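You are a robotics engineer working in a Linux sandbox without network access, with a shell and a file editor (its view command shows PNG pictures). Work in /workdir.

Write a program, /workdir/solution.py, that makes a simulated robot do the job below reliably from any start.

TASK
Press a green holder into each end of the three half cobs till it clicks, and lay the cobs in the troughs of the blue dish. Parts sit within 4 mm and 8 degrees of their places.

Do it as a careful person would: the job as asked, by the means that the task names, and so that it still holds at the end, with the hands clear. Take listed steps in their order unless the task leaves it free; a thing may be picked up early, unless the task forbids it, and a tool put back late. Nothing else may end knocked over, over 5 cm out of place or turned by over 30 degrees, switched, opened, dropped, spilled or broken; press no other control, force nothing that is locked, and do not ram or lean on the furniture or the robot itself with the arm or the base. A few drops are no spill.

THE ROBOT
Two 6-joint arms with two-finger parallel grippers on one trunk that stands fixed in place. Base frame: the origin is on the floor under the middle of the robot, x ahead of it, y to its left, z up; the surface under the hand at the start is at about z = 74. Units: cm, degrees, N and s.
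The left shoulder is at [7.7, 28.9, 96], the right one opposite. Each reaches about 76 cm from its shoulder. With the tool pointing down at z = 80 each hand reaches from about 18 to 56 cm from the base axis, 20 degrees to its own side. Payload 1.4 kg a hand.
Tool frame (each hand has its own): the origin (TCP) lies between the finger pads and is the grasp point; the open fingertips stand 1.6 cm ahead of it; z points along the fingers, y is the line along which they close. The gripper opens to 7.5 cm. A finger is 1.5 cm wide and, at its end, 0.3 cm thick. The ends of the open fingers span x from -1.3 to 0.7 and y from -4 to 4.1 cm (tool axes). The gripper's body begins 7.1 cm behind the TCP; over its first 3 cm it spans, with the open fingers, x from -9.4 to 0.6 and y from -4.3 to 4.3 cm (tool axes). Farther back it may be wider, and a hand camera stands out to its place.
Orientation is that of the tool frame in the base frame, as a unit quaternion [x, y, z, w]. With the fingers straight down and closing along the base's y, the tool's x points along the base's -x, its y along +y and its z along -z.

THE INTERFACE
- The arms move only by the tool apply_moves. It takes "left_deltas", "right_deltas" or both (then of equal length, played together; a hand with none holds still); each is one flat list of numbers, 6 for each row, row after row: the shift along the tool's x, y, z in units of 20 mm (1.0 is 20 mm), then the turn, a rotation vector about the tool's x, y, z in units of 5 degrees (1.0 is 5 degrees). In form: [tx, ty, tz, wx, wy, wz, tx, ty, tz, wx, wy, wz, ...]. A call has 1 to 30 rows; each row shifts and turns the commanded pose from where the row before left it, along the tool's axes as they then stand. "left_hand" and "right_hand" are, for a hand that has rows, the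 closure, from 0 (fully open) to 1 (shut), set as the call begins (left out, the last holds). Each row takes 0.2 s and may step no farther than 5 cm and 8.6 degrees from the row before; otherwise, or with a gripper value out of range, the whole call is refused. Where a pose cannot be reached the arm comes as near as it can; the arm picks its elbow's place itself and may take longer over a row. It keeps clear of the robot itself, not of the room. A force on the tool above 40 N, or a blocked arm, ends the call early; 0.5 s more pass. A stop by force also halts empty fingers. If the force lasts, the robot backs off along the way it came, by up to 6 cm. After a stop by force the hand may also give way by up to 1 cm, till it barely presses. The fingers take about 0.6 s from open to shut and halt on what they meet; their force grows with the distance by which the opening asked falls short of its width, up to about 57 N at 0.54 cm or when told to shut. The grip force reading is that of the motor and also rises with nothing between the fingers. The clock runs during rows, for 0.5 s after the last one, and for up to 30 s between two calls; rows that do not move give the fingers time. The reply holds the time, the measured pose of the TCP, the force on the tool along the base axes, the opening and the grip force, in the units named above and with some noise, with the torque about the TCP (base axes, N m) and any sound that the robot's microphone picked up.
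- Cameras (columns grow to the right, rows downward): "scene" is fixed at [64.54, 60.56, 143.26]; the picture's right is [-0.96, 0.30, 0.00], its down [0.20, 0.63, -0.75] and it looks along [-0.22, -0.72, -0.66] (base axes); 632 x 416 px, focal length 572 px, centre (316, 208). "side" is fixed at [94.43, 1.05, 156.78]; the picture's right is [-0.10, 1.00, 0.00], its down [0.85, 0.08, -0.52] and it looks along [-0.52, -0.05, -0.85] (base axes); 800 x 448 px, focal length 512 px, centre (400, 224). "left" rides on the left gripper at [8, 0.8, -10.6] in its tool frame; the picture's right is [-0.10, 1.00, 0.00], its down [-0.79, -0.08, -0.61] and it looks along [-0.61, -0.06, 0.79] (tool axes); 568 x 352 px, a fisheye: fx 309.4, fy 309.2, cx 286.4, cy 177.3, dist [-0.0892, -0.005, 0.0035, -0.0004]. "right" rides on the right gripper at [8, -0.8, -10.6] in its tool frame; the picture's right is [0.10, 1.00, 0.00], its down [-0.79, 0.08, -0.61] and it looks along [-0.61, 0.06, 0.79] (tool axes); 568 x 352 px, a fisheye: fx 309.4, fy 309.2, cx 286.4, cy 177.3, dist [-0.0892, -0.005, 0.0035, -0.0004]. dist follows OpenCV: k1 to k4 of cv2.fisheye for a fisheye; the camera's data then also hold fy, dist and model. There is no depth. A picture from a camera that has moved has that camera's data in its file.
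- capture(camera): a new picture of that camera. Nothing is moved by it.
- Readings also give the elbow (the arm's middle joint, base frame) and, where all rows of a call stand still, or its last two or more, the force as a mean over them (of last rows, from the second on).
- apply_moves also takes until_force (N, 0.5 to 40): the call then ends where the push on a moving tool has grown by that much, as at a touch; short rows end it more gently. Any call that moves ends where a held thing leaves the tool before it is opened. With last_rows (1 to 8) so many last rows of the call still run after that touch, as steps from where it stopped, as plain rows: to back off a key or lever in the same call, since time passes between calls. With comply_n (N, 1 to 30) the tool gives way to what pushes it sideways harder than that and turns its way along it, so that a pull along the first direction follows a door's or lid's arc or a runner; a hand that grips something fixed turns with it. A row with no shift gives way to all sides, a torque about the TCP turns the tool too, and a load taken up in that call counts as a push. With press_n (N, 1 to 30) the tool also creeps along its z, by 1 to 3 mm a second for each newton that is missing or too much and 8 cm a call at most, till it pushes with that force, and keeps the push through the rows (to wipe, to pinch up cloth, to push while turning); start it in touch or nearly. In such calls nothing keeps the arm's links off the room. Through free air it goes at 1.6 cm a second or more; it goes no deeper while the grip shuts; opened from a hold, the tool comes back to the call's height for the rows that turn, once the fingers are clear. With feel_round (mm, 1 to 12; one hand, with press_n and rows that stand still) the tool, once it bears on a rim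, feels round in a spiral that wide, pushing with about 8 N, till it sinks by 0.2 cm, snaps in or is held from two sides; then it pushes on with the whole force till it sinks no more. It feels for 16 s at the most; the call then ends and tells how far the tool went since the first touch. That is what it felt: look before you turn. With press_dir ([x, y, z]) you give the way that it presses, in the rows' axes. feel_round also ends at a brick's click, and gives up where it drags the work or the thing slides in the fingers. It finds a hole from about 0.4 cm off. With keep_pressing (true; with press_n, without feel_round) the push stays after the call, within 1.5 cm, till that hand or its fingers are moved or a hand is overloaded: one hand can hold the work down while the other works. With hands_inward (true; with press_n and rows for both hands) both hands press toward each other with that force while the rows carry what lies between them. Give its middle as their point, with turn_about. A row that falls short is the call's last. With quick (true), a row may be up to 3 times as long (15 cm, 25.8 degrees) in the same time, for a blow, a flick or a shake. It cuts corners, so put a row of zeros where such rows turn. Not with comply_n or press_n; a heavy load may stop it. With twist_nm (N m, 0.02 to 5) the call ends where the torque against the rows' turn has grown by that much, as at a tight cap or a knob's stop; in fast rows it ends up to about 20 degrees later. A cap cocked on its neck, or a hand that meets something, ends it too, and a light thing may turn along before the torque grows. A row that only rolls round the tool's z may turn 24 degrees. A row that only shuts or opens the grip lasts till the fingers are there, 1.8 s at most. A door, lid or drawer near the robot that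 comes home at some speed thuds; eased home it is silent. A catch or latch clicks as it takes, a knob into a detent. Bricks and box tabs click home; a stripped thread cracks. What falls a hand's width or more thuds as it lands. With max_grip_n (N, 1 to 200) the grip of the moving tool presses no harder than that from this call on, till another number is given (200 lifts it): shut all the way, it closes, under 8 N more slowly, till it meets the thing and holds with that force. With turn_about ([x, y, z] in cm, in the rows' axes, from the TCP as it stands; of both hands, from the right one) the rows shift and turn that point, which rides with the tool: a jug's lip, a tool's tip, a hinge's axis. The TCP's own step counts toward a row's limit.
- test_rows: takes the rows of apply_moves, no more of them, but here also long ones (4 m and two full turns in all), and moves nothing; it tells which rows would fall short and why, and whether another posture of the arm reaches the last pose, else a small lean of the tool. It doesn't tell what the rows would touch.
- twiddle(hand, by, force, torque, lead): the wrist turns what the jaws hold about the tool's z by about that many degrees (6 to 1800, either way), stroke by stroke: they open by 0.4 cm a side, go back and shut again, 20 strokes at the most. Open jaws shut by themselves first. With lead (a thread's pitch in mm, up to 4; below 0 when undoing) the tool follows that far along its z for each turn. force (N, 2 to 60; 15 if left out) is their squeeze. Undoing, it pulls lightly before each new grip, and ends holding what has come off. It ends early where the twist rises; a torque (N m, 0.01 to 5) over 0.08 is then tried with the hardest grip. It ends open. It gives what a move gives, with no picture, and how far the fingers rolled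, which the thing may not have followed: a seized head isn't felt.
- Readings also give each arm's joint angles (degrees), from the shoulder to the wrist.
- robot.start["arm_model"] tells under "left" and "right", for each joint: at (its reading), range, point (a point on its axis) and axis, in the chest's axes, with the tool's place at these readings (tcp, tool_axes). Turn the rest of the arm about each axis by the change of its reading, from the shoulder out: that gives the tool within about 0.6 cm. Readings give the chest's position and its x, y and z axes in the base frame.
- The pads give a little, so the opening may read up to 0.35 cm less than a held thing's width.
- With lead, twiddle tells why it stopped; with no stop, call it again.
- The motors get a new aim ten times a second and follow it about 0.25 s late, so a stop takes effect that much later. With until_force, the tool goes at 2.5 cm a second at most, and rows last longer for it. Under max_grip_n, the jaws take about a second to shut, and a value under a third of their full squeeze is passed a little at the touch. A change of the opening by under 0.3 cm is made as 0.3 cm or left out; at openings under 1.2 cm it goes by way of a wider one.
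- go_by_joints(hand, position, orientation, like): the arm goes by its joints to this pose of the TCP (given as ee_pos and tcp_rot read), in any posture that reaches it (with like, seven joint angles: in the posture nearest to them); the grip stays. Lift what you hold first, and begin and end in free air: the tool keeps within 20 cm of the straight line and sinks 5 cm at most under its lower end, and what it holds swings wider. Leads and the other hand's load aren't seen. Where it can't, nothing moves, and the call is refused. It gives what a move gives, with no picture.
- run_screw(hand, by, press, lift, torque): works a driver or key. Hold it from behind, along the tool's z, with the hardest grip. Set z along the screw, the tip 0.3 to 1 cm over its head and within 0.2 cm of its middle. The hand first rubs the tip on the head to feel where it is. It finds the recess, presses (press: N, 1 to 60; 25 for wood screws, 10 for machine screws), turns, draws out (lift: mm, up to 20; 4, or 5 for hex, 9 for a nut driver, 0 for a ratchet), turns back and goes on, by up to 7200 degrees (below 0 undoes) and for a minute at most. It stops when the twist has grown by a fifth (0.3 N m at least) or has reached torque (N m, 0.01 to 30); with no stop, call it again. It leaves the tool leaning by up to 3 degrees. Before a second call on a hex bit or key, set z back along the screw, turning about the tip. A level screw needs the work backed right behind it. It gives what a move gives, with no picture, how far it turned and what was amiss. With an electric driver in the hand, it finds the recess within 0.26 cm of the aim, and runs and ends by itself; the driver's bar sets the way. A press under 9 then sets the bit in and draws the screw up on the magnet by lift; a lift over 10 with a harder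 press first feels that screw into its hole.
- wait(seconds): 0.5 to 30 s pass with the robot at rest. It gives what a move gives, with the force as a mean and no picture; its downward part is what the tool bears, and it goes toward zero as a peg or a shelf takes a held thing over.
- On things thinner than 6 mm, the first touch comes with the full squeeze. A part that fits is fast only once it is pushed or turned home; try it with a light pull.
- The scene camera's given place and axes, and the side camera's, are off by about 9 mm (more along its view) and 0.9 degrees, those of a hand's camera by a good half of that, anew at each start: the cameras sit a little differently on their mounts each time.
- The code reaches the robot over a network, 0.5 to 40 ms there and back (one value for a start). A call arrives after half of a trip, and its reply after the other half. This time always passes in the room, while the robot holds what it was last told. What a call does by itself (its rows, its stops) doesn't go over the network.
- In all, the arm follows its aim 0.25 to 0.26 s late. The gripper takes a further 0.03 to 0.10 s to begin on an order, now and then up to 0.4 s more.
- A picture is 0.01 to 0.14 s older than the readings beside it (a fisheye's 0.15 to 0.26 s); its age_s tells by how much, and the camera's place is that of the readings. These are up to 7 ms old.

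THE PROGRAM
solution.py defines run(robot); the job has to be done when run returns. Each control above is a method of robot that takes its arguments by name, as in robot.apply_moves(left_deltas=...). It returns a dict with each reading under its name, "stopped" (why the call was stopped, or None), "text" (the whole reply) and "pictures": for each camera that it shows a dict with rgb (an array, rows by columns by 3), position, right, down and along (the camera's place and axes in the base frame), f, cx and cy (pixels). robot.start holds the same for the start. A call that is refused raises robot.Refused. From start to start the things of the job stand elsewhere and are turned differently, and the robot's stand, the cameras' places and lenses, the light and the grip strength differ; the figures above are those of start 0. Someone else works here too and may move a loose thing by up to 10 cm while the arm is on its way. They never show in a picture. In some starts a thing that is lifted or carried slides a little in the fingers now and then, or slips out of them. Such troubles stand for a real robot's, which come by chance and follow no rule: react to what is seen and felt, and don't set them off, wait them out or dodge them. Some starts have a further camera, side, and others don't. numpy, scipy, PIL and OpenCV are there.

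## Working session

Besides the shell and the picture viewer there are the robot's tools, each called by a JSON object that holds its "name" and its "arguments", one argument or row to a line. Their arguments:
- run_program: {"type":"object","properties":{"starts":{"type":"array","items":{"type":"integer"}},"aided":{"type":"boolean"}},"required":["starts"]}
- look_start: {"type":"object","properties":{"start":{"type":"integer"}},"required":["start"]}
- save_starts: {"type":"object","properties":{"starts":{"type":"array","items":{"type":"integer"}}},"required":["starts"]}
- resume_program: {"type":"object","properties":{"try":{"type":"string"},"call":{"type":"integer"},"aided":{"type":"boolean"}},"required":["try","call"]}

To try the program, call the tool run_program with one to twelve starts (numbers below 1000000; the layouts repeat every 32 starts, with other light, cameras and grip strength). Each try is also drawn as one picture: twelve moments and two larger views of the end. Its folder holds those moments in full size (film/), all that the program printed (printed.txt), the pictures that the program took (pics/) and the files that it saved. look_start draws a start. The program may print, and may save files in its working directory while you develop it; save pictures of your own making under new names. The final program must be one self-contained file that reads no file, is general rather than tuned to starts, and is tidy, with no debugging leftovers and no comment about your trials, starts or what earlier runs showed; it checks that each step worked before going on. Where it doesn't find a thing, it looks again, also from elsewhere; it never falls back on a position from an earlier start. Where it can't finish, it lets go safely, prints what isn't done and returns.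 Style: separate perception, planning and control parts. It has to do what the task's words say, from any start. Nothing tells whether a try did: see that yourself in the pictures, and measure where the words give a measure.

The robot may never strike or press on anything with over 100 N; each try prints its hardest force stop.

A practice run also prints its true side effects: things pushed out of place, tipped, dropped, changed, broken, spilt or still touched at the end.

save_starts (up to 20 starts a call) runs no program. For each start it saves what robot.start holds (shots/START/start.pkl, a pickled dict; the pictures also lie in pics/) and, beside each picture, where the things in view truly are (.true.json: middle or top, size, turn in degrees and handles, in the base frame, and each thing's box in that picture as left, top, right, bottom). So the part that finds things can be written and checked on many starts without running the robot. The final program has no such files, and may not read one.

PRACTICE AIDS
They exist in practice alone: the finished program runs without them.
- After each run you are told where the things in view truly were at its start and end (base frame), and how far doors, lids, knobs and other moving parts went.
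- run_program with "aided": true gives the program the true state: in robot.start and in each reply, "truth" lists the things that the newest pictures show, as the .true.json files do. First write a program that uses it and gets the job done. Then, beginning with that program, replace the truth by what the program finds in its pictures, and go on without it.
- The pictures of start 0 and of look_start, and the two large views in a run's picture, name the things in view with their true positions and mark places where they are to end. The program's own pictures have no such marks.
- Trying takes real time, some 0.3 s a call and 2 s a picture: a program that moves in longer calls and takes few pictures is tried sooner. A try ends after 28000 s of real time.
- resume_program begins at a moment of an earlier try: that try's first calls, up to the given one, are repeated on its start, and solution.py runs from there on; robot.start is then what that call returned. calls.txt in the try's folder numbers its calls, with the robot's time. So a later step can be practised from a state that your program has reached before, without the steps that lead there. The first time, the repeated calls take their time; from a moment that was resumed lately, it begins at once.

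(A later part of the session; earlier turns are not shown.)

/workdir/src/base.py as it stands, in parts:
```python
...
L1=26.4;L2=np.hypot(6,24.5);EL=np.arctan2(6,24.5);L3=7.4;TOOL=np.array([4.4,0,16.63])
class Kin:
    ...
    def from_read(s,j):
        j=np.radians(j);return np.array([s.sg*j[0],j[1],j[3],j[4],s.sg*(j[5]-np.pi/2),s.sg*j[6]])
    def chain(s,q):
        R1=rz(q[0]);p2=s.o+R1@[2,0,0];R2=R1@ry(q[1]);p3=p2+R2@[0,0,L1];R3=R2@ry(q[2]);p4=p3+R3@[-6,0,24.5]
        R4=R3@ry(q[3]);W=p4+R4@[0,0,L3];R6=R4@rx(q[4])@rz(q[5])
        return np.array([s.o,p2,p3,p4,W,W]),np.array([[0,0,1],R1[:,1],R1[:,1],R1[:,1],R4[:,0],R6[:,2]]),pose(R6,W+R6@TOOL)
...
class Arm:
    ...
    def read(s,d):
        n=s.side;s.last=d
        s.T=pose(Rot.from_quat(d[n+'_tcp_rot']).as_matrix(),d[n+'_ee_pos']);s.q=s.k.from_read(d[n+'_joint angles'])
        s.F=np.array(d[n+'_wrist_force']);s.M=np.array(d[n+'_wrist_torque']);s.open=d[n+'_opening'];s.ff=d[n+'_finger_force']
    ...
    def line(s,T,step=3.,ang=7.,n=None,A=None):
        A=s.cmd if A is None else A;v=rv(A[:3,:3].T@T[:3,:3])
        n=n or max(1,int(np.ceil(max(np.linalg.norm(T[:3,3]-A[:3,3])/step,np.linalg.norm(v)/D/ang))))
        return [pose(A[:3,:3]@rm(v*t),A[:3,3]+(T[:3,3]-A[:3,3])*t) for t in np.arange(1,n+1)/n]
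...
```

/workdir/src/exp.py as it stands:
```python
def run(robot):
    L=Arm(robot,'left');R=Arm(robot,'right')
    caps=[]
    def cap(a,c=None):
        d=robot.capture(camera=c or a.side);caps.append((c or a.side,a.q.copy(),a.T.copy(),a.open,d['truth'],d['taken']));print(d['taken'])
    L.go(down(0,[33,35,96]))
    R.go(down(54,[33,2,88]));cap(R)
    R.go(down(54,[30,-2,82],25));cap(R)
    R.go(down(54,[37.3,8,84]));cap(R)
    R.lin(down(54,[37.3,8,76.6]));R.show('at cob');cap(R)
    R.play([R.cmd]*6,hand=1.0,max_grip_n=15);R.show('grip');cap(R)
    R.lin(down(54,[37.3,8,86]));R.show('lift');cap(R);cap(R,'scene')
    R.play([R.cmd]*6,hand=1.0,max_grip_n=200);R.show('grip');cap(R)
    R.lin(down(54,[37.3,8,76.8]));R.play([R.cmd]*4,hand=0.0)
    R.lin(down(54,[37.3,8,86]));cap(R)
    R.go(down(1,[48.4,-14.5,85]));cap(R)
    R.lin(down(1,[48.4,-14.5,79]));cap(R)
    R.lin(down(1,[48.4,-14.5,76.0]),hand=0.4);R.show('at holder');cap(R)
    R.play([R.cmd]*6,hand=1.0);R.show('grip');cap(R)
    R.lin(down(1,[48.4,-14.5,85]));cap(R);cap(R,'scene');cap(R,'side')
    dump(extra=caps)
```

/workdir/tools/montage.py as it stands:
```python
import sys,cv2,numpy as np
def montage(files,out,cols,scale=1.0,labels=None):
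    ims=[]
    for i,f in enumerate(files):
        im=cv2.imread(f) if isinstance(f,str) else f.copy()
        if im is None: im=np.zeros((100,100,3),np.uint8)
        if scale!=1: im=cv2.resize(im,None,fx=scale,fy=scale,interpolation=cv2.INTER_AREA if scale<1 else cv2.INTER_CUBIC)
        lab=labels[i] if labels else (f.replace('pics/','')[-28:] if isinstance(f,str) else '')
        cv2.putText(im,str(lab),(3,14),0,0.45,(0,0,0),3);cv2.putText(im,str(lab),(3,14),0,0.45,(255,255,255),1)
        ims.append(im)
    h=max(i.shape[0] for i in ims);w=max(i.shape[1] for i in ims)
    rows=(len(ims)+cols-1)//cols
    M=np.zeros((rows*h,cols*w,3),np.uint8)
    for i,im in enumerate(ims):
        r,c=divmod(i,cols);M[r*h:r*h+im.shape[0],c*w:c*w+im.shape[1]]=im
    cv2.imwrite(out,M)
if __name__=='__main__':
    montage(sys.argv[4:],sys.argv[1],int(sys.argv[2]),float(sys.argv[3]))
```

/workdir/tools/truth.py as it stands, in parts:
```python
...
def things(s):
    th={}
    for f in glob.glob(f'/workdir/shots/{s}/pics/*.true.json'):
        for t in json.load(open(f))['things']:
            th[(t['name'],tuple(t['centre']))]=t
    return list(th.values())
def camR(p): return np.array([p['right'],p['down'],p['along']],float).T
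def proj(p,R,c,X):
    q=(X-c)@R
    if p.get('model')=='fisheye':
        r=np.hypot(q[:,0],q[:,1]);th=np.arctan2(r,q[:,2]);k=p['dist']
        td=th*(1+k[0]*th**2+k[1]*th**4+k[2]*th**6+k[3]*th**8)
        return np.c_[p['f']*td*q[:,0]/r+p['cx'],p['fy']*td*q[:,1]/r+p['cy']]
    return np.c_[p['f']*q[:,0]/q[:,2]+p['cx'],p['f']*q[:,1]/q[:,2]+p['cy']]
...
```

{"name": "run_program", "arguments": {
  "starts": [7],
  "aided": true
}}

```text
start 7: the program crashed; ended at 5 s after 5 calls; force stops 0; side effects: none; picture: runs/005_start7/film.png
truly, at the start (base frame, cm): corn dish middle [53.3, -1.4, 75.0], turned -126.0 degrees; half corn cob middle [56.1, 24.7, 76.2], turned 39.0 degrees; half corn cob middle [37.3, 8.0, 76.2], turned -126.0 degrees; half corn cob middle [28.7, -4.8, 76.2], turned -94.0 degrees; corn holder middle [63.4, 14.4, 74.9], turned -93.0 degrees; corn holder middle [62.1, 7.0, 74.9], turned -60.0 degrees; corn holder middle [68.2, 9.8, 74.9], turned -133.0 degrees; corn holder middle [37.5, -10.9, 74.9], turned -13.0 degrees; corn holder middle [47.2, -14.5, 74.9], turned 1.0 degrees; corn holder middle [37.5, -22.7, 74.9], turned 78.0 degrees; crooked bamboo piece middle [19.6, -20.4, 75.0], turned -45.0 degrees; zigzag bamboo piece middle [27.8, -29.9, 75.0], turned -133.0 degrees; tee bamboo piece middle [17.0, -32.2, 75.0], turned -47.0 degrees; thick bamboo piece middle [25.1, -40.4, 75.0], turned 41.0 degrees; leaflet middle [66.3, -22.3, 87.3], turned -134.0 degrees
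truly, at the end (base frame, cm): corn dish middle [53.3, -1.4, 75.0], turned -126.0 degrees; half corn cob middle [56.1, 24.7, 76.2], turned 39.0 degrees; half corn cob middle [37.3, 8.0, 76.2], turned -126.0 degrees; half corn cob middle [26.5, -9.7, 76.3], turned -94.0 degrees; corn holder middle [63.4, 14.4, 74.9], turned -93.0 degrees; corn holder middle [62.1, 7.0, 74.9], turned -60.0 degrees; corn holder middle [68.2, 9.8, 74.9], turned -133.0 degrees; corn holder middle [37.5, -10.9, 74.9], turned -13.0 degrees; corn holder middle [47.2, -14.5, 74.9], turned 1.0 degrees; corn holder middle [37.5, -22.7, 74.9], turned 78.0 degrees; crooked bamboo piece middle [19.6, -20.4, 75.0], turned -45.0 degrees; zigzag bamboo piece middle [27.8, -29.9, 75.0], turned -133.0 degrees; tee bamboo piece middle [17.0, -32.2, 75.0], turned -47.0 degrees; thick bamboo piece middle [25.1, -40.4, 75.0], turned 41.0 degrees; leaflet middle [66.3, -22.3, 87.3], turned -134.0 degrees


Traceback (most recent call last):
  File "solution.py", line 86, in run
    R.go(down(54,[37.3,8,84]));cap(R)
    ~~~~^^^^^^^^^^^^^^^^^^^^^^
  File "solution.py", line 68, in go
    def go(s,T,**kw): return s.play(s.jline(T),**kw)
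                                    ~~~~~~~^^^
  File "solution.py", line 57, in jline
    P=[s.k.fk(a+(b-a)*t) for t in np.arange(0,n+1)/n]
                 ~^~
TypeError: unsupported operand type(s) for -: 'NoneType' and 'float'
```

```bash
cd /workdir; sed -i 's/down(54,\[37.3,8,\([0-9.]*\)\])/down(54,[37.3,8,\1],15)/g; s/down(1,\[48.4,-14.5,\([0-9.]*\)\])/down(1,[48.4,-14.5,\1],10)/g' src/exp.py; cat src/base.py src/exp.py > solution.py
```

```text
(no output)
```

{"name": "run_program", "arguments": {
  "starts": [7],
  "aided": true
}}

```text
start 7: the program ran to its end; ended at 28 s after 32 calls; force stops 0; side effects: cob holder4 is still touched; picture: runs/006_start7/film.png
truly, at the start (base frame, cm): corn dish middle [53.3, -1.4, 75.0], turned -126.0 degrees; half corn cob middle [56.1, 24.7, 76.2], turned 39.0 degrees; half corn cob middle [37.3, 8.0, 76.2], turned -126.0 degrees; half corn cob middle [28.7, -4.8, 76.2], turned -94.0 degrees; corn holder middle [63.4, 14.4, 74.9], turned -93.0 degrees; corn holder middle [62.1, 7.0, 74.9], turned -60.0 degrees; corn holder middle [68.2, 9.8, 74.9], turned -133.0 degrees; corn holder middle [37.5, -10.9, 74.9], turned -13.0 degrees; corn holder middle [47.2, -14.5, 74.9], turned 1.0 degrees; corn holder middle [37.5, -22.7, 74.9], turned 78.0 degrees; crooked bamboo piece middle [19.6, -20.4, 75.0], turned -45.0 degrees; zigzag bamboo piece middle [27.8, -29.9, 75.0], turned -133.0 degrees; tee bamboo piece middle [17.0, -32.2, 75.0], turned -47.0 degrees; thick bamboo piece middle [25.1, -40.4, 75.0], turned 41.0 degrees; leaflet middle [66.3, -22.3, 87.3], turned -134.0 degrees
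truly, at the end (base frame, cm): corn dish middle [53.3, -1.4, 75.0], turned -126.0 degrees; half corn cob middle [56.1, 24.7, 76.2], turned 39.0 degrees; half corn cob middle [37.3, 7.7, 76.3], turned -126.0 degrees; half corn cob middle [28.7, -4.8, 76.2], turned -94.0 degrees; corn holder middle [63.4, 14.4, 74.9], turned -93.0 degrees; corn holder middle [62.1, 7.0, 74.9], turned -60.0 degrees; corn holder middle [68.2, 9.8, 74.9], turned -133.0 degrees; corn holder middle [37.5, -10.9, 74.9], turned -13.0 degrees; corn holder middle [47.0, -14.7, 83.1], turned 173.0 degrees; corn holder middle [37.5, -22.7, 74.9], turned 78.0 degrees; leaflet middle [66.3, -22.3, 87.3], turned -134.0 degrees; zigzag bamboo piece middle [27.8, -29.9, 75.0], turned -133.0 degrees; crooked bamboo piece middle [19.6, -20.4, 75.0], turned -45.0 degrees; thick bamboo piece middle [25.1, -40.4, 75.0], turned 41.0 degrees; tee bamboo piece middle [17.0, -32.2, 75.0], turned -47.0 degrees



at cob right pos [37.42  8.08 76.88] err [0.12 0.08 0.28] dq [-0.12 -0.14 -0.3   0.21 -0.2  -0.34] F [-0.4 -1.4  0.2] M [ 0.01  0.04 -0.01] open 7.5 0.1

grip right pos [37.3   7.98 76.59] err [ 0.   -0.02 -0.01] dq [-0.02 -0.04  0.    0.01 -0.1   0.06] F [0.7 0.9 0.1] M [-0.01 -0.05  0.01] open 4.49 11.5

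lift right pos [37.02  7.63 84.95] err [-0.28 -0.37 -1.05] dq [-0.02  0.84  0.93 -0.3  -0.1  -0.04] F [ 3.3  3.4 -2.1] M [-0.01 -0.01  0.04] open 4.49 11.3


grip right pos [37.02  7.67 85.06] err [-0.28 -0.33 -0.94] dq [-0.02  0.64  0.93 -0.2  -0.1   0.06] F [ 0.5 -0.3 -1.8] M [ 0.   -0.01 -0.01] open 4.47 48.2




at holder right pos [ 48.57 -14.39  76.38] err [0.17 0.11 0.38] dq [ 0.1  -0.53 -0.06 -0.02  0.04 -0.04] F [-0.1  0.2  1.2] M [ 0.01  0.01 -0.03] open 4.47 0.1

grip right pos [ 48.45 -14.43  76.33] err [0.05 0.07 0.33] dq [ 0.1  -0.43  0.14  0.08  0.04 -0.14] F [-1.3 -0.2  1. ] M [-0.02  0.   -0.03] open 1.72 50.0
```

```bash
cd /workdir; ls runs/006_start7/pics/*.png; python3 tools/montage.py out/a.png 3 1 $(ls runs/006_start7/pics/*_right.png | tail -n +2)
```

```text
runs/006_start7/pics/000_left.png
runs/006_start7/pics/000_right.png
runs/006_start7/pics/000_scene.png
runs/006_start7/pics/000_side.png
runs/006_start7/pics/003_right.png
runs/006_start7/pics/006_right.png
runs/006_start7/pics/008_right.png
runs/006_start7/pics/010_right.png
runs/006_start7/pics/013_right.png
runs/006_start7/pics/015_right.png
runs/006_start7/pics/016_scene.png
runs/006_start7/pics/018_right.png
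runs/006_start7/pics/023_right.png
runs/006_start7/pics/025_right.png
runs/006_start7/pics/027_right.png
runs/006_start7/pics/029_right.png
runs/006_start7/pics/032_right.png
runs/006_start7/pics/034_right.png
runs/006_start7/pics/035_scene.png
runs/006_start7/pics/036_side.png
```

View /workdir/out/a.png

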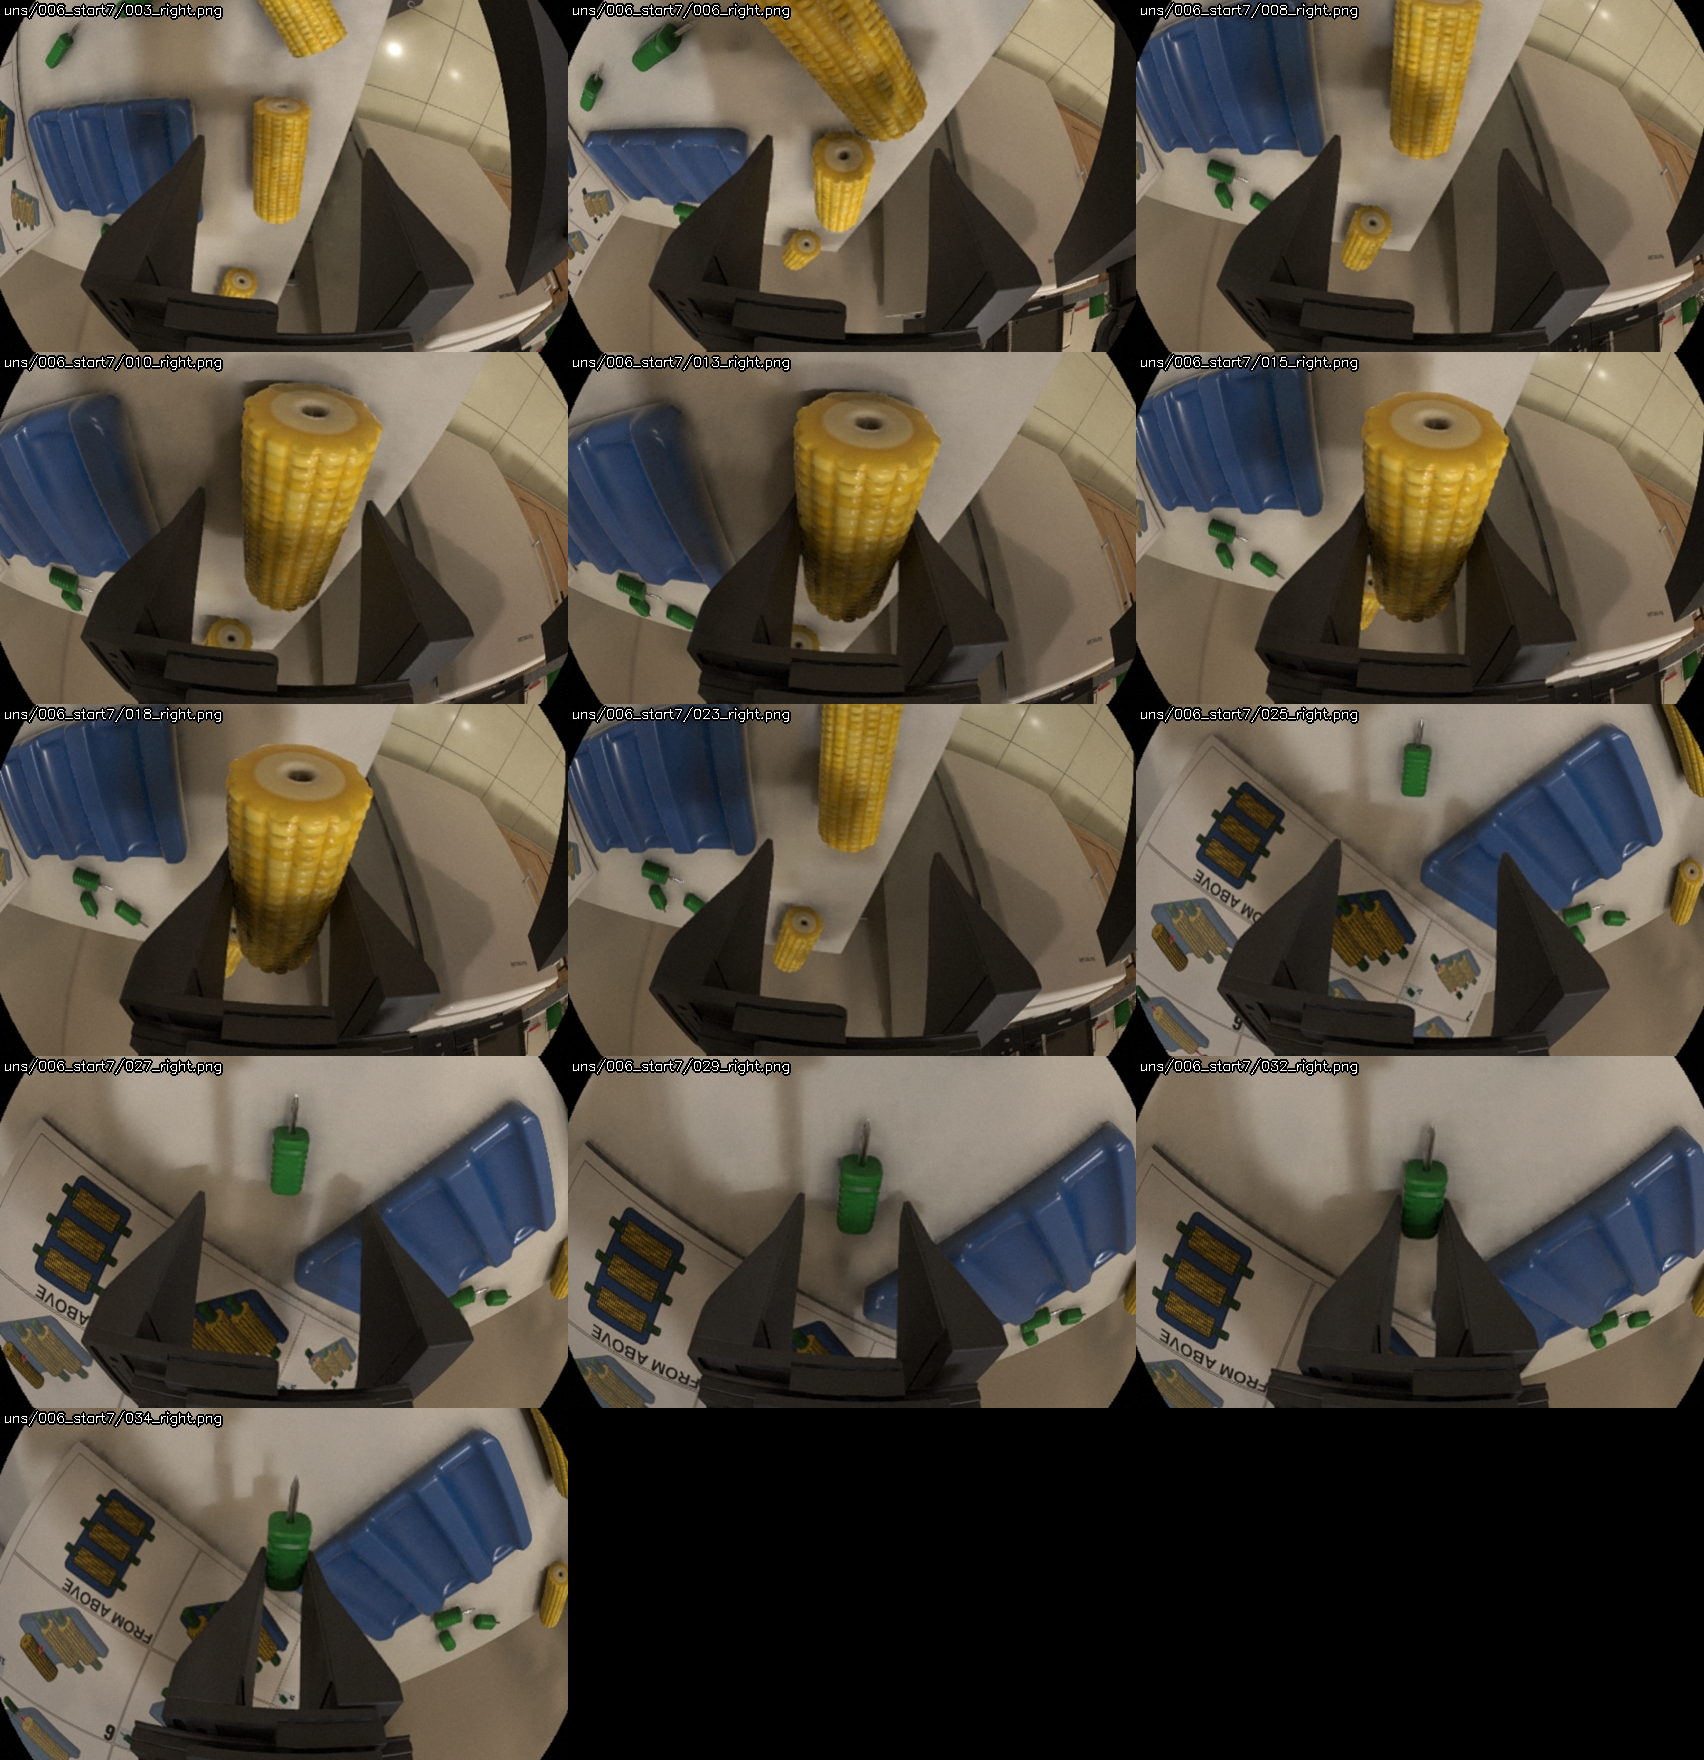

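```bash
cd /workdir; python3 - <<'E'
import cv2,numpy as np
P='runs/006_start7/pics/'
def crop(f,x,y,w,h,s): return cv2.resize(cv2.imread(P+f)[y:y+h,x:x+w],None,fx=s,fy=s,interpolation=cv2.INTER_CUBIC)
a=np.hstack([crop('015_right.png',220,20,160,150,4),crop('034_right.png',240,55,100,150,4),crop('029_right.png',240,50,100,150,4)])
cv2.imwrite('out/a.png',a)
E
cat runs/006_start7/pics/034_right.json; ls runs/006_start7/film; python3 - <<'E'
import pickle,numpy as np
L,caps=pickle.load(open('/workdir/runs/006_start7/log.pkl','rb'))
for i in (5,-3): print([t for t in caps[i][4] if t['centre'][2]>78 and t['name']!='leaflet'])
E
```

```text
{"position": [38.63, -15.45, 93.74], "right": [-0.1165, 0.9931, -0.0173], "down": [0.6708, 0.0915, 0.736], "along": [0.7324, 0.0741, -0.6768], "f": 309.4, "cx": 286.4, "cy": 177.3, "fy": 309.2, "dist": [-0.0892, -0.005, 0.0035, -0.0004], "model": "fisheye", "age_s": 0.211}00_0s.png
01_5s.png
02_5s.png
03_12s.png
04_14s.png
05_14s.png
06_20s.png
07_20s.png
08_26s.png
09_28s.png
10_28s.png
11_28s.png
[{'name': 'half corn cob', 'centre': [37.3, 7.5, 84.5], 'size': [11.0, 4.5, 4.5], 'yaw': -126.0, 'tilt': 4, 'foot_top_z': [82.0, 87.1]}]
[{'name': 'corn holder', 'centre': [47.0, -14.7, 83.1], 'size': [1.8, 1.8, 5.8], 'yaw': 173.0, 'tilt': 90, 'foot_top_z': [82.2, 84.0]}]
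```

View /workdir/out/a.png

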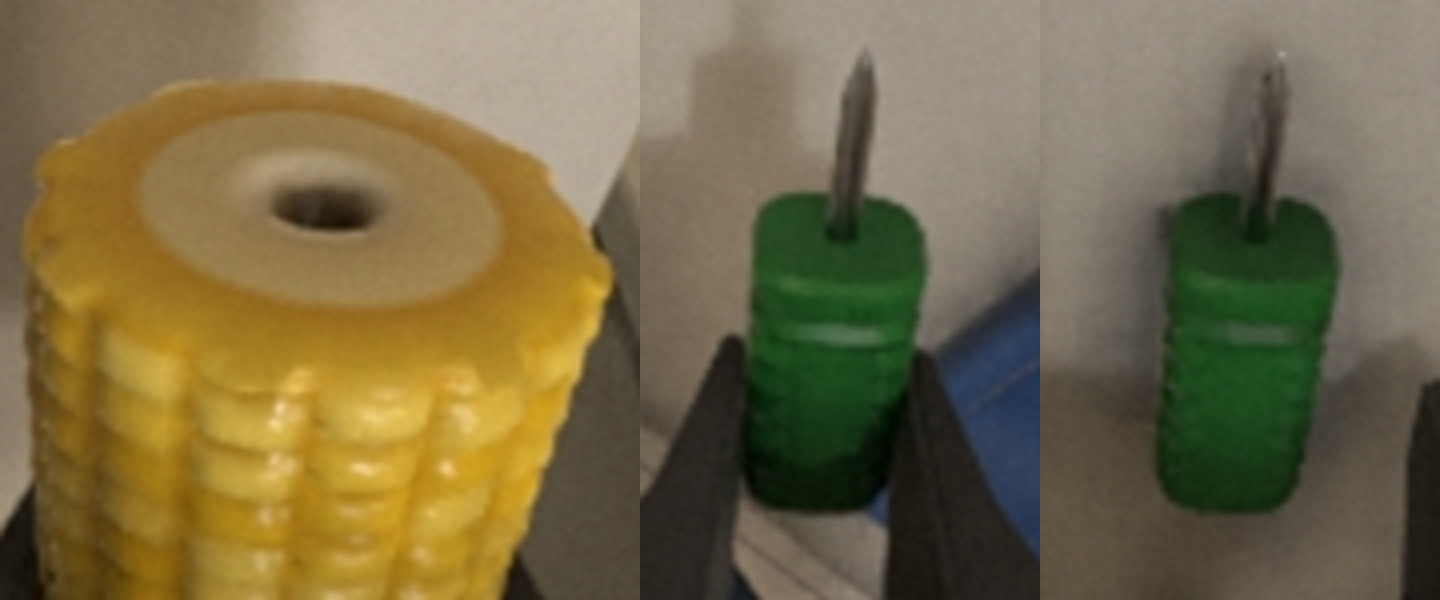

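View /workdir/runs/006_start7/film.png

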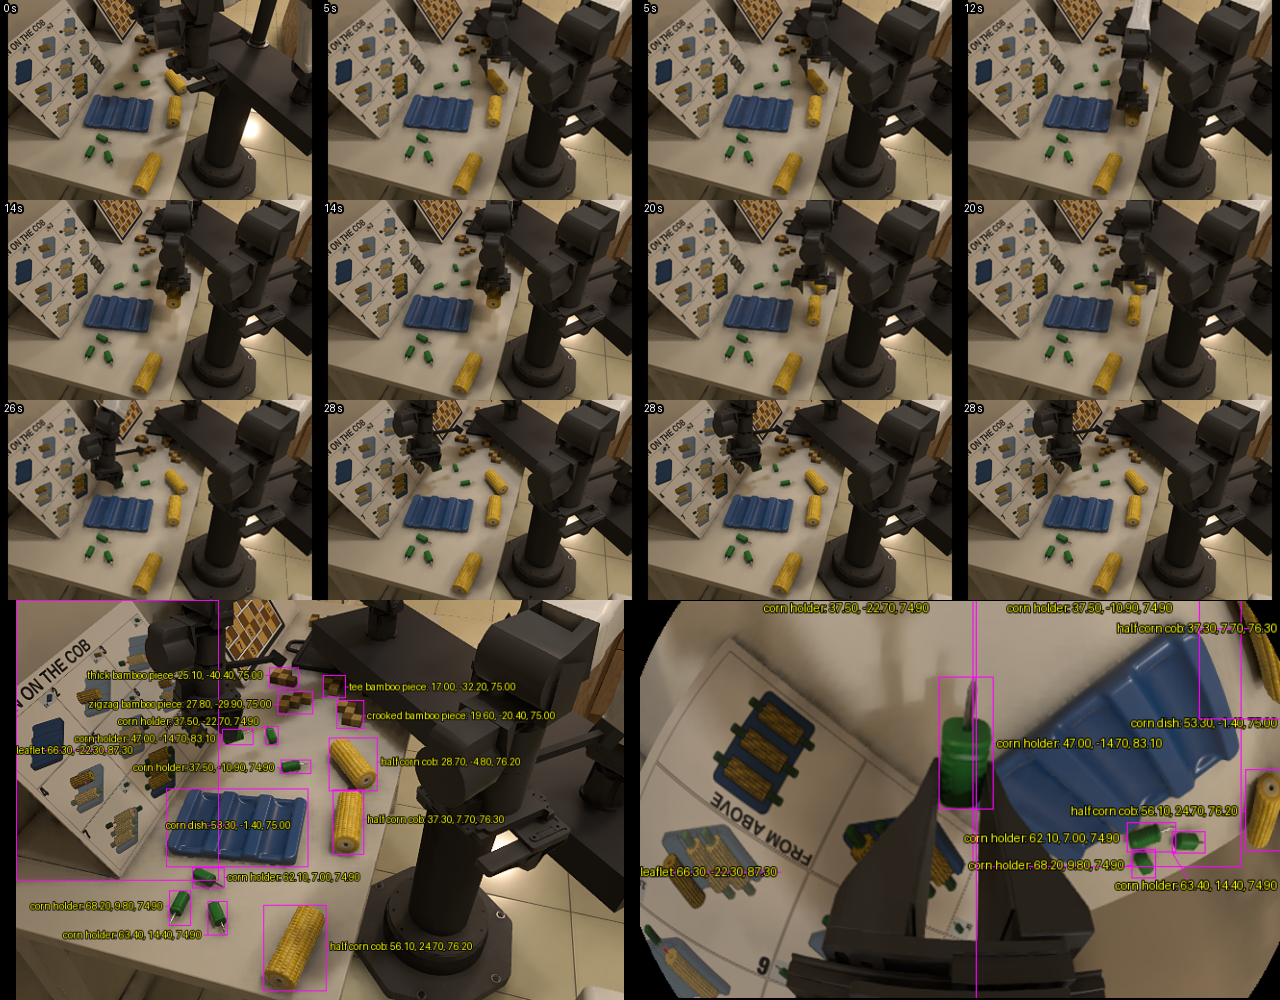

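```bash
cd /workdir; cat > tools/ov.py <<'E'
import sys;sys.path.insert(0,'/workdir/src');sys.path.insert(0,'/workdir/tools')
from base import *
from truth import *
import json
from montage import montage
def ray(p,u):
    x=(u[0]-p['cx'])/p['f'];y=(u[1]-p['cy'])/p.get('fy',p['f'])
    if p.get('model')=='fisheye':
        td=np.hypot(x,y);th=td;k=p['dist']
        for _ in range(20): th=td/(1+k[0]*th**2+k[1]*th**4+k[2]*th**6+k[3]*th**8)
        return np.array([x/td*np.sin(th),y/td*np.sin(th),np.cos(th)])
    v=np.array([x,y,1]);return v/np.linalg.norm(v)
if __name__=='__main__':
    p=json.load(open('runs/006_start7/pics/034_right.json'))
    Rc=np.array([[0.098,0.995,0],[-0.787,0.077,-0.612],[-0.61,0.06,0.79]]).T;c=np.array([7.95,-0.78,-10.62])
    for n,a,b,dy in(('ltip',(202,135),(263,140),2.89),('rtip',(369,148),(310,143),-2.89),('lcorner',(82,285),(162,307),2.89),('rcorner',(472,283),(403,293),-2.89)):
        A=Rc@ray(p,a);B=Rc@ray(p,b);t=np.linalg.lstsq(np.c_[A,-B],np.array([0,-dy,0]),rcond=None)[0];print(n,c+A*t[0],c+B*t[1])
    def box(x,y,z):
        C=np.array([[a,b,c] for a in x for b in y for c in z]);return [(C[i],C[j]) for i in range(8) for j in range(i) if bin(i^j).count('1')==1]
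    E=box((-9.4,.6),(-4.3,4.3),(-10.1,-7.1))+box((-7.4,-1.4),(-3,3),(-19.6,-10.1))+box((6.8,9.2),(-1.2,1.2),(-12.8,-10.4))+box((-1.3,.7),(-4,-3.75),(0,1.6))+box((-1.3,.7),(4,3.75),(0,1.6))
    ims=[]
    for s,cam,side in((22,'scene','right'),(14,'scene','right'),(14,'side','right'),(26,'side','left'),(31,'scene','left'),(3,'side','right')):
        d=pickle.load(open(f'shots/{s}/start.pkl','rb'));p=d['pictures'][cam];k=Kin(side);q=k.from_read(d[side+'_joint angles']);P,A,T=k.chain(q)
        S=3;im=cv2.resize(p['rgb'][...,::-1],None,fx=S,fy=S,interpolation=cv2.INTER_CUBIC);im=(255*(im/255.)**.6).astype(np.uint8)
        f=lambda X:proj(p,camR(p),p['position'],np.atleast_2d(X))*S
        for a,b in E:
            u=f(np.array([a,b])@T[:3,:3].T+T[:3,3]).astype(int);cv2.line(im,tuple(u[0]),tuple(u[1]),(0,255,0),1)
        for i in(2,3):
            u=f(P[i:i+2]).astype(int);cv2.line(im,tuple(u[0]),tuple(u[1]),(0,0,255),1)
        m=f(T[:3,:3]@[-3,0,-11]+T[:3,3])[0].astype(int);im=cv2.copyMakeBorder(im,400,400,400,400,0)
        ims.append(cv2.resize(im[m[1]:m[1]+800,m[0]:m[0]+800],(560,560),interpolation=cv2.INTER_AREA))
    montage(ims,'out/a.png',3)
E
python3 tools/ov.py
```

```text
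ltip [ 0.65 -4.02  1.56] [ 0.61 -1.14  1.54]
rtip [0.69 3.92 1.59] [0.65 1.04 1.57]
lcorner [ 0.46 -6.35 -7.12] [ 0.46 -3.46 -7.13]
rcorner [ 0.7   6.31 -6.32] [ 0.67  3.42 -6.37]
```

View /workdir/out/a.png

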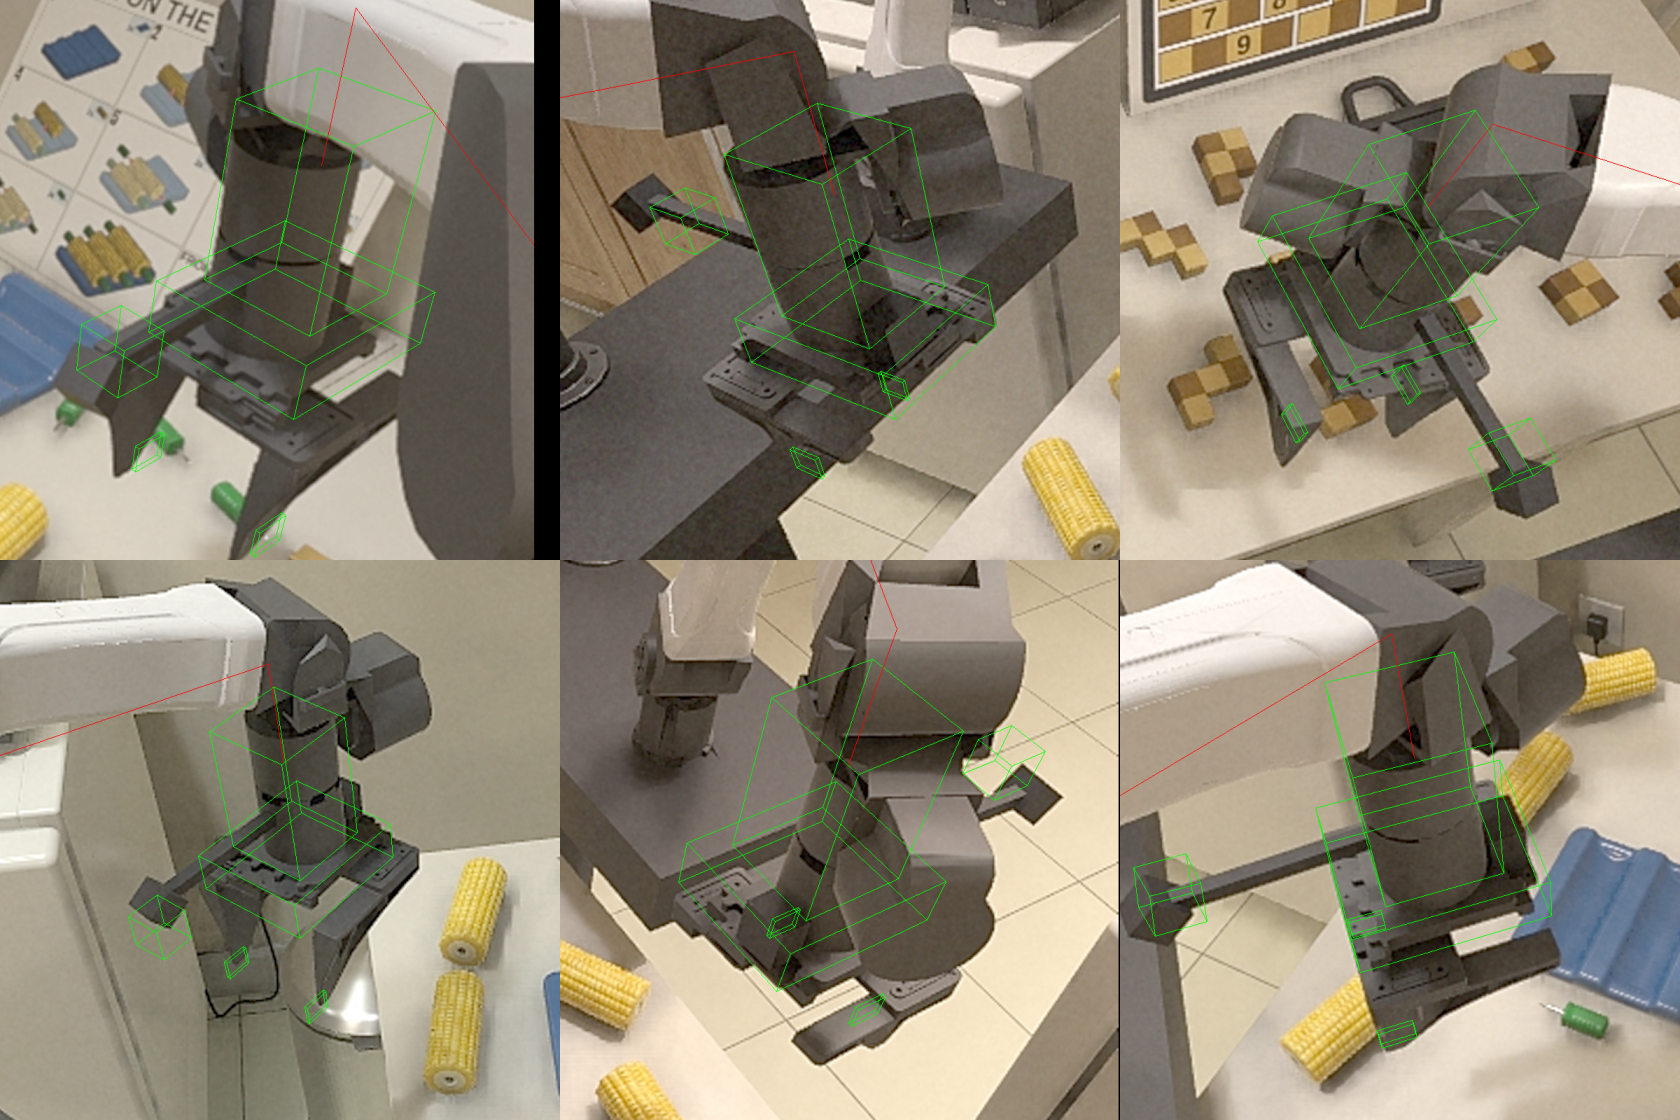

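```bash
cd /workdir; cat > src/vk.py <<'E'
def vrot(axis,a):
    a=np.asarray(a,float);c,s=np.cos(a),np.sin(a);R=np.zeros(a.shape+(3,3));i,j=(axis+1)%3,(axis+2)%3
    R[...,axis,axis]=1;R[...,i,i]=R[...,j,j]=c;R[...,i,j]=-s;R[...,j,i]=s;return R
def vpose(R,p):
    p=np.asarray(p,float);sh=np.broadcast_shapes(R.shape[:-2],p.shape[:-1]);T=np.zeros(sh+(4,4));T[...,:3,:3]=R;T[...,:3,3]=p;T[...,3,3]=1;return T
def vinv(T):
    Rt=np.swapaxes(T[...,:3,:3],-1,-2);return vpose(Rt,-(Rt@T[...,:3,3:])[...,0])
LO=np.radians([-140,-88,EL/D,-88,-88,-118]);HI=np.radians([140,118,175,88,88,118])
def vik(k,T):
    R=T[...,:3,:3];W=T[...,:3,3]-R@TOOL-k.o;az=np.arctan2(W[...,1],W[...,0]);M=vrot(2,-az)@R
    phi=np.arctan2(M[...,0,2],M[...,2,2])%(2*np.pi);a5=-np.arcsin(np.clip(M[...,1,2],-1,1));a6=np.arctan2(M[...,1,0],M[...,1,1])
    r=np.hypot(W[...,0],W[...,1])-2-L3*np.sin(phi);z=W[...,2]-L3*np.cos(phi)
    c=(r*r+z*z-L1*L1-L2*L2)/(2*L1*L2)
    b=np.where(c<=1,np.arccos(np.clip(c,-1,1)),-np.sqrt(np.abs(c-1)));q2=np.arctan2(r,z)-np.arctan2(L2*np.sin(b),L1+L2*np.cos(b));q3=b+EL
    q=np.stack([az,q2,q3,phi-q2-q3,a5,a6],-1)
    return q,np.minimum(q-LO,HI-q).min(-1)
def hand_spheres(k,w):
    f=np.array([(0.3,0.2,1.3,0.3),(-0.4,0.2,1.0,0.3),(0.2,0.3,0.3,0.45),(-0.9,0.3,0.1,0.45),(0,0.5,-1.5,0.7),(-1.8,0.5,-1.5,0.7),(-0.3,0.9,-3.6,1.0),(-2.3,0.8,-3.6,1.0),(-4.2,0.8,-3.8,1.0)]+[(x,1.3,-6,1.4) for x in(-0.6,-3,-5.6,-8.2)])
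    f=f+[0,w/2,0,0]
    b=[(x,y,-8.2,1.6) for x in(-0.8,-4.4,-8) for y in(-3.2,0,3.2)]+[(-4.4,0,-11,3.4),(-4.4,0,-14,3.2),(-4.4,0,-17,3.3),(-8,0,-11.5,1.6),(1,0,-11.2,.8),(3.5,0,-11.2,.9),(6,0,-11.2,1.1),(8.7,-.85*k.sg,-11.5,1.7)]
    return np.r_[f,f*[1,-1,1,1],b]
def vspheres(k,q,w):
    R1=vrot(2,q[...,0]);p2=k.o+R1@[2,0,0];R2=R1@vrot(1,q[...,1]);p3=p2+R2@[0,0,L1];R3=R2@vrot(1,q[...,2]);p4=p3+R3@[-6,0,24.5]
    R4=R3@vrot(1,q[...,3]);W=p4+R4@[0,0,L3];R6=R4@vrot(0,q[...,4])@vrot(2,q[...,5]);tcp=W+R6@TOOL
    H=hand_spheres(k,w);P=tcp[...,None,:]+H[:,:3]@np.swapaxes(R6,-1,-2)
    A=[p4,p4+R4@[-6.2,0,7.4]]+[p3+R3@[-6,0,z] for z in(0,6,12,18)]+[p2+R2@[0,0,z] for z in(6,13,20,26.4)]
    return np.concatenate([P,np.stack(A,-2)],-2),np.r_[H[:,3],4.2,3.8,[4.]*8]
E
cat > tools/reach.py <<'E'
exec(open('src/base.py').read());exec(open('src/vk.py').read())
k=Kin('left');rng=np.random.default_rng(0)
N=300000
# holder at azimuth 0 from the left shoulder; sample hand orientation
lean=rng.uniform(0,80,N)*D;az=rng.uniform(-60,60,N)*D;roll=rng.uniform(-130,130,N)*D
R=vrot(2,az)@vrot(1,np.pi-lean)@vrot(2,roll)
tilt=np.degrees(np.arcsin(np.abs(R[:,2,1])))
yh=R[:,:2,1];rel=np.degrees(np.arctan2(yh[:,0],-yh[:,1]))%180  # direction of the holder axis square to the closing line
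H=hand_spheres(k,2.6);low=(R[:,2,:]@H[:,:3].T-H[:,3])
tiplow=low[:,[0,1,2,3,13,14,15,16]].min(1);ok=(low[:,8:13].min(1)>tiplow+.3)&(low[:,21:].min(1)>tiplow+.6)
pad=np.array([0.1,0,1.0]);best=np.zeros(N)
for r in np.arange(60,78,.5):
    p=np.zeros((N,3));p[:,:2]=np.array([6+r,30])-(R@pad)[:,:2];p[:,2]=74.1-tiplow
    q,m=vik(k,vpose(R,p));g=ok&(m>2*D)&(q[:,2]>EL+14*D);best[g]=r
for tm in(5,10,20,30,40,50):
    print('tilt<=',tm,[ (lo,best[(tilt<=tm)&(np.abs(rel-lo)<8)].max(initial=0)) for lo in(8,22,45,68,90)].__repr__().replace('np.float64',''))
    g=tilt<=tm;i=np.argmax(best*g);print('    ',lean[i]/D,az[i]/D,roll[i]/D)
E
python3 tools/reach.py; python3 - <<'E'
import sys;sys.path.insert(0,'/workdir/tools')
from truth import *
for s in range(32):
    o=[]
    for t in things(s):
        if t['name']=='corn holder':
            a=np.radians(t['yaw']);c=np.array(t['centre'][:2])+1.2*np.array([np.cos(a),np.sin(a)])
            r=[np.hypot(c[0]-6,c[1]-y) for y in(30,-30)];i=int(np.argmin(r));az=np.degrees(np.arctan2(c[1]-(30,-30)[i],c[0]-6))
            if min(r)>62:o.append('%s%.1f/%d'%('LR'[i],r[i],(t['yaw']+180-az+180)%360-180))
    print(s,' '.join(o),end=' | ')
E
```

```text
tilt<= 5 [(8, (69.0)), (22, (68.5)), (45, (66.0)), (68, (62.0)), (90, (0.0))]
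     49.06386576484202 -5.311460019890774 -6.342170041869792
tilt<= 10 [(8, (69.5)), (22, (69.5)), (45, (67.0)), (68, (63.0)), (90, (0.0))]
     50.970021869870166 5.496554385082973 12.530497787881501
tilt<= 20 [(8, (70.0)), (22, (70.0)), (45, (69.5)), (68, (66.5)), (90, (62.0))]
     54.32877931278984 -11.7460531467703 24.478152251547982
tilt<= 30 [(8, (70.5)), (22, (71.5)), (45, (71.5)), (68, (69.5)), (90, (66.0))]
     58.50468193418814 -12.781697215184131 35.88198752178681
tilt<= 40 [(8, (70.5)), (22, (72.0)), (45, (73.0)), (68, (71.5)), (90, (69.5))]
     62.784946926021945 -12.32743979852458 44.928548305146336
tilt<= 50 [(8, (71.0)), (22, (73.0)), (45, (74.5)), (68, (74.0)), (90, (72.5))]
     68.5440660911368 -12.011744706503663 55.08472850639092
0 L64.1/114 R73.1/37 | 1 L64.5/165 L71.3/20 | 2 L64.4/88 R70.9/13 | 3 L64.2/80 R66.2/94 L65.9/42 | 4 L64.0/71 L63.1/147 L69.5/61 | 5 L62.6/72 L64.4/139 L70.5/45 | 6 L64.0/80 L70.1/37 | 7 L64.9/65 | 8 L62.8/156 L64.4/63 | 9 R70.9/101 L64.3/35 | 10 L67.4/67 | 11  | 12 L66.2/24 | 13  | 14  | 15 L70.1/110 L64.5/161 R72.1/26 | 16 L69.3/24 | 17 L64.1/166 L70.7/34 | 18  | 19 R67.7/97 L73.0/29 | 20 L63.3/74 L65.7/155 L68.2/22 | 21 L65.4/83 L63.8/48 | 22  | 23 L63.8/57 R65.1/114 R72.4/-14 | 24 L63.1/52 L69.3/67 | 25 L66.2/83 L64.7/34 | 26 L67.9/85 L65.8/168 L71.3/51 | 27 L65.9/53 | 28 L64.3/77 L63.8/150 L70.2/54 | 29 L68.6/79 | 30 L63.3/44 | 31  | 
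```

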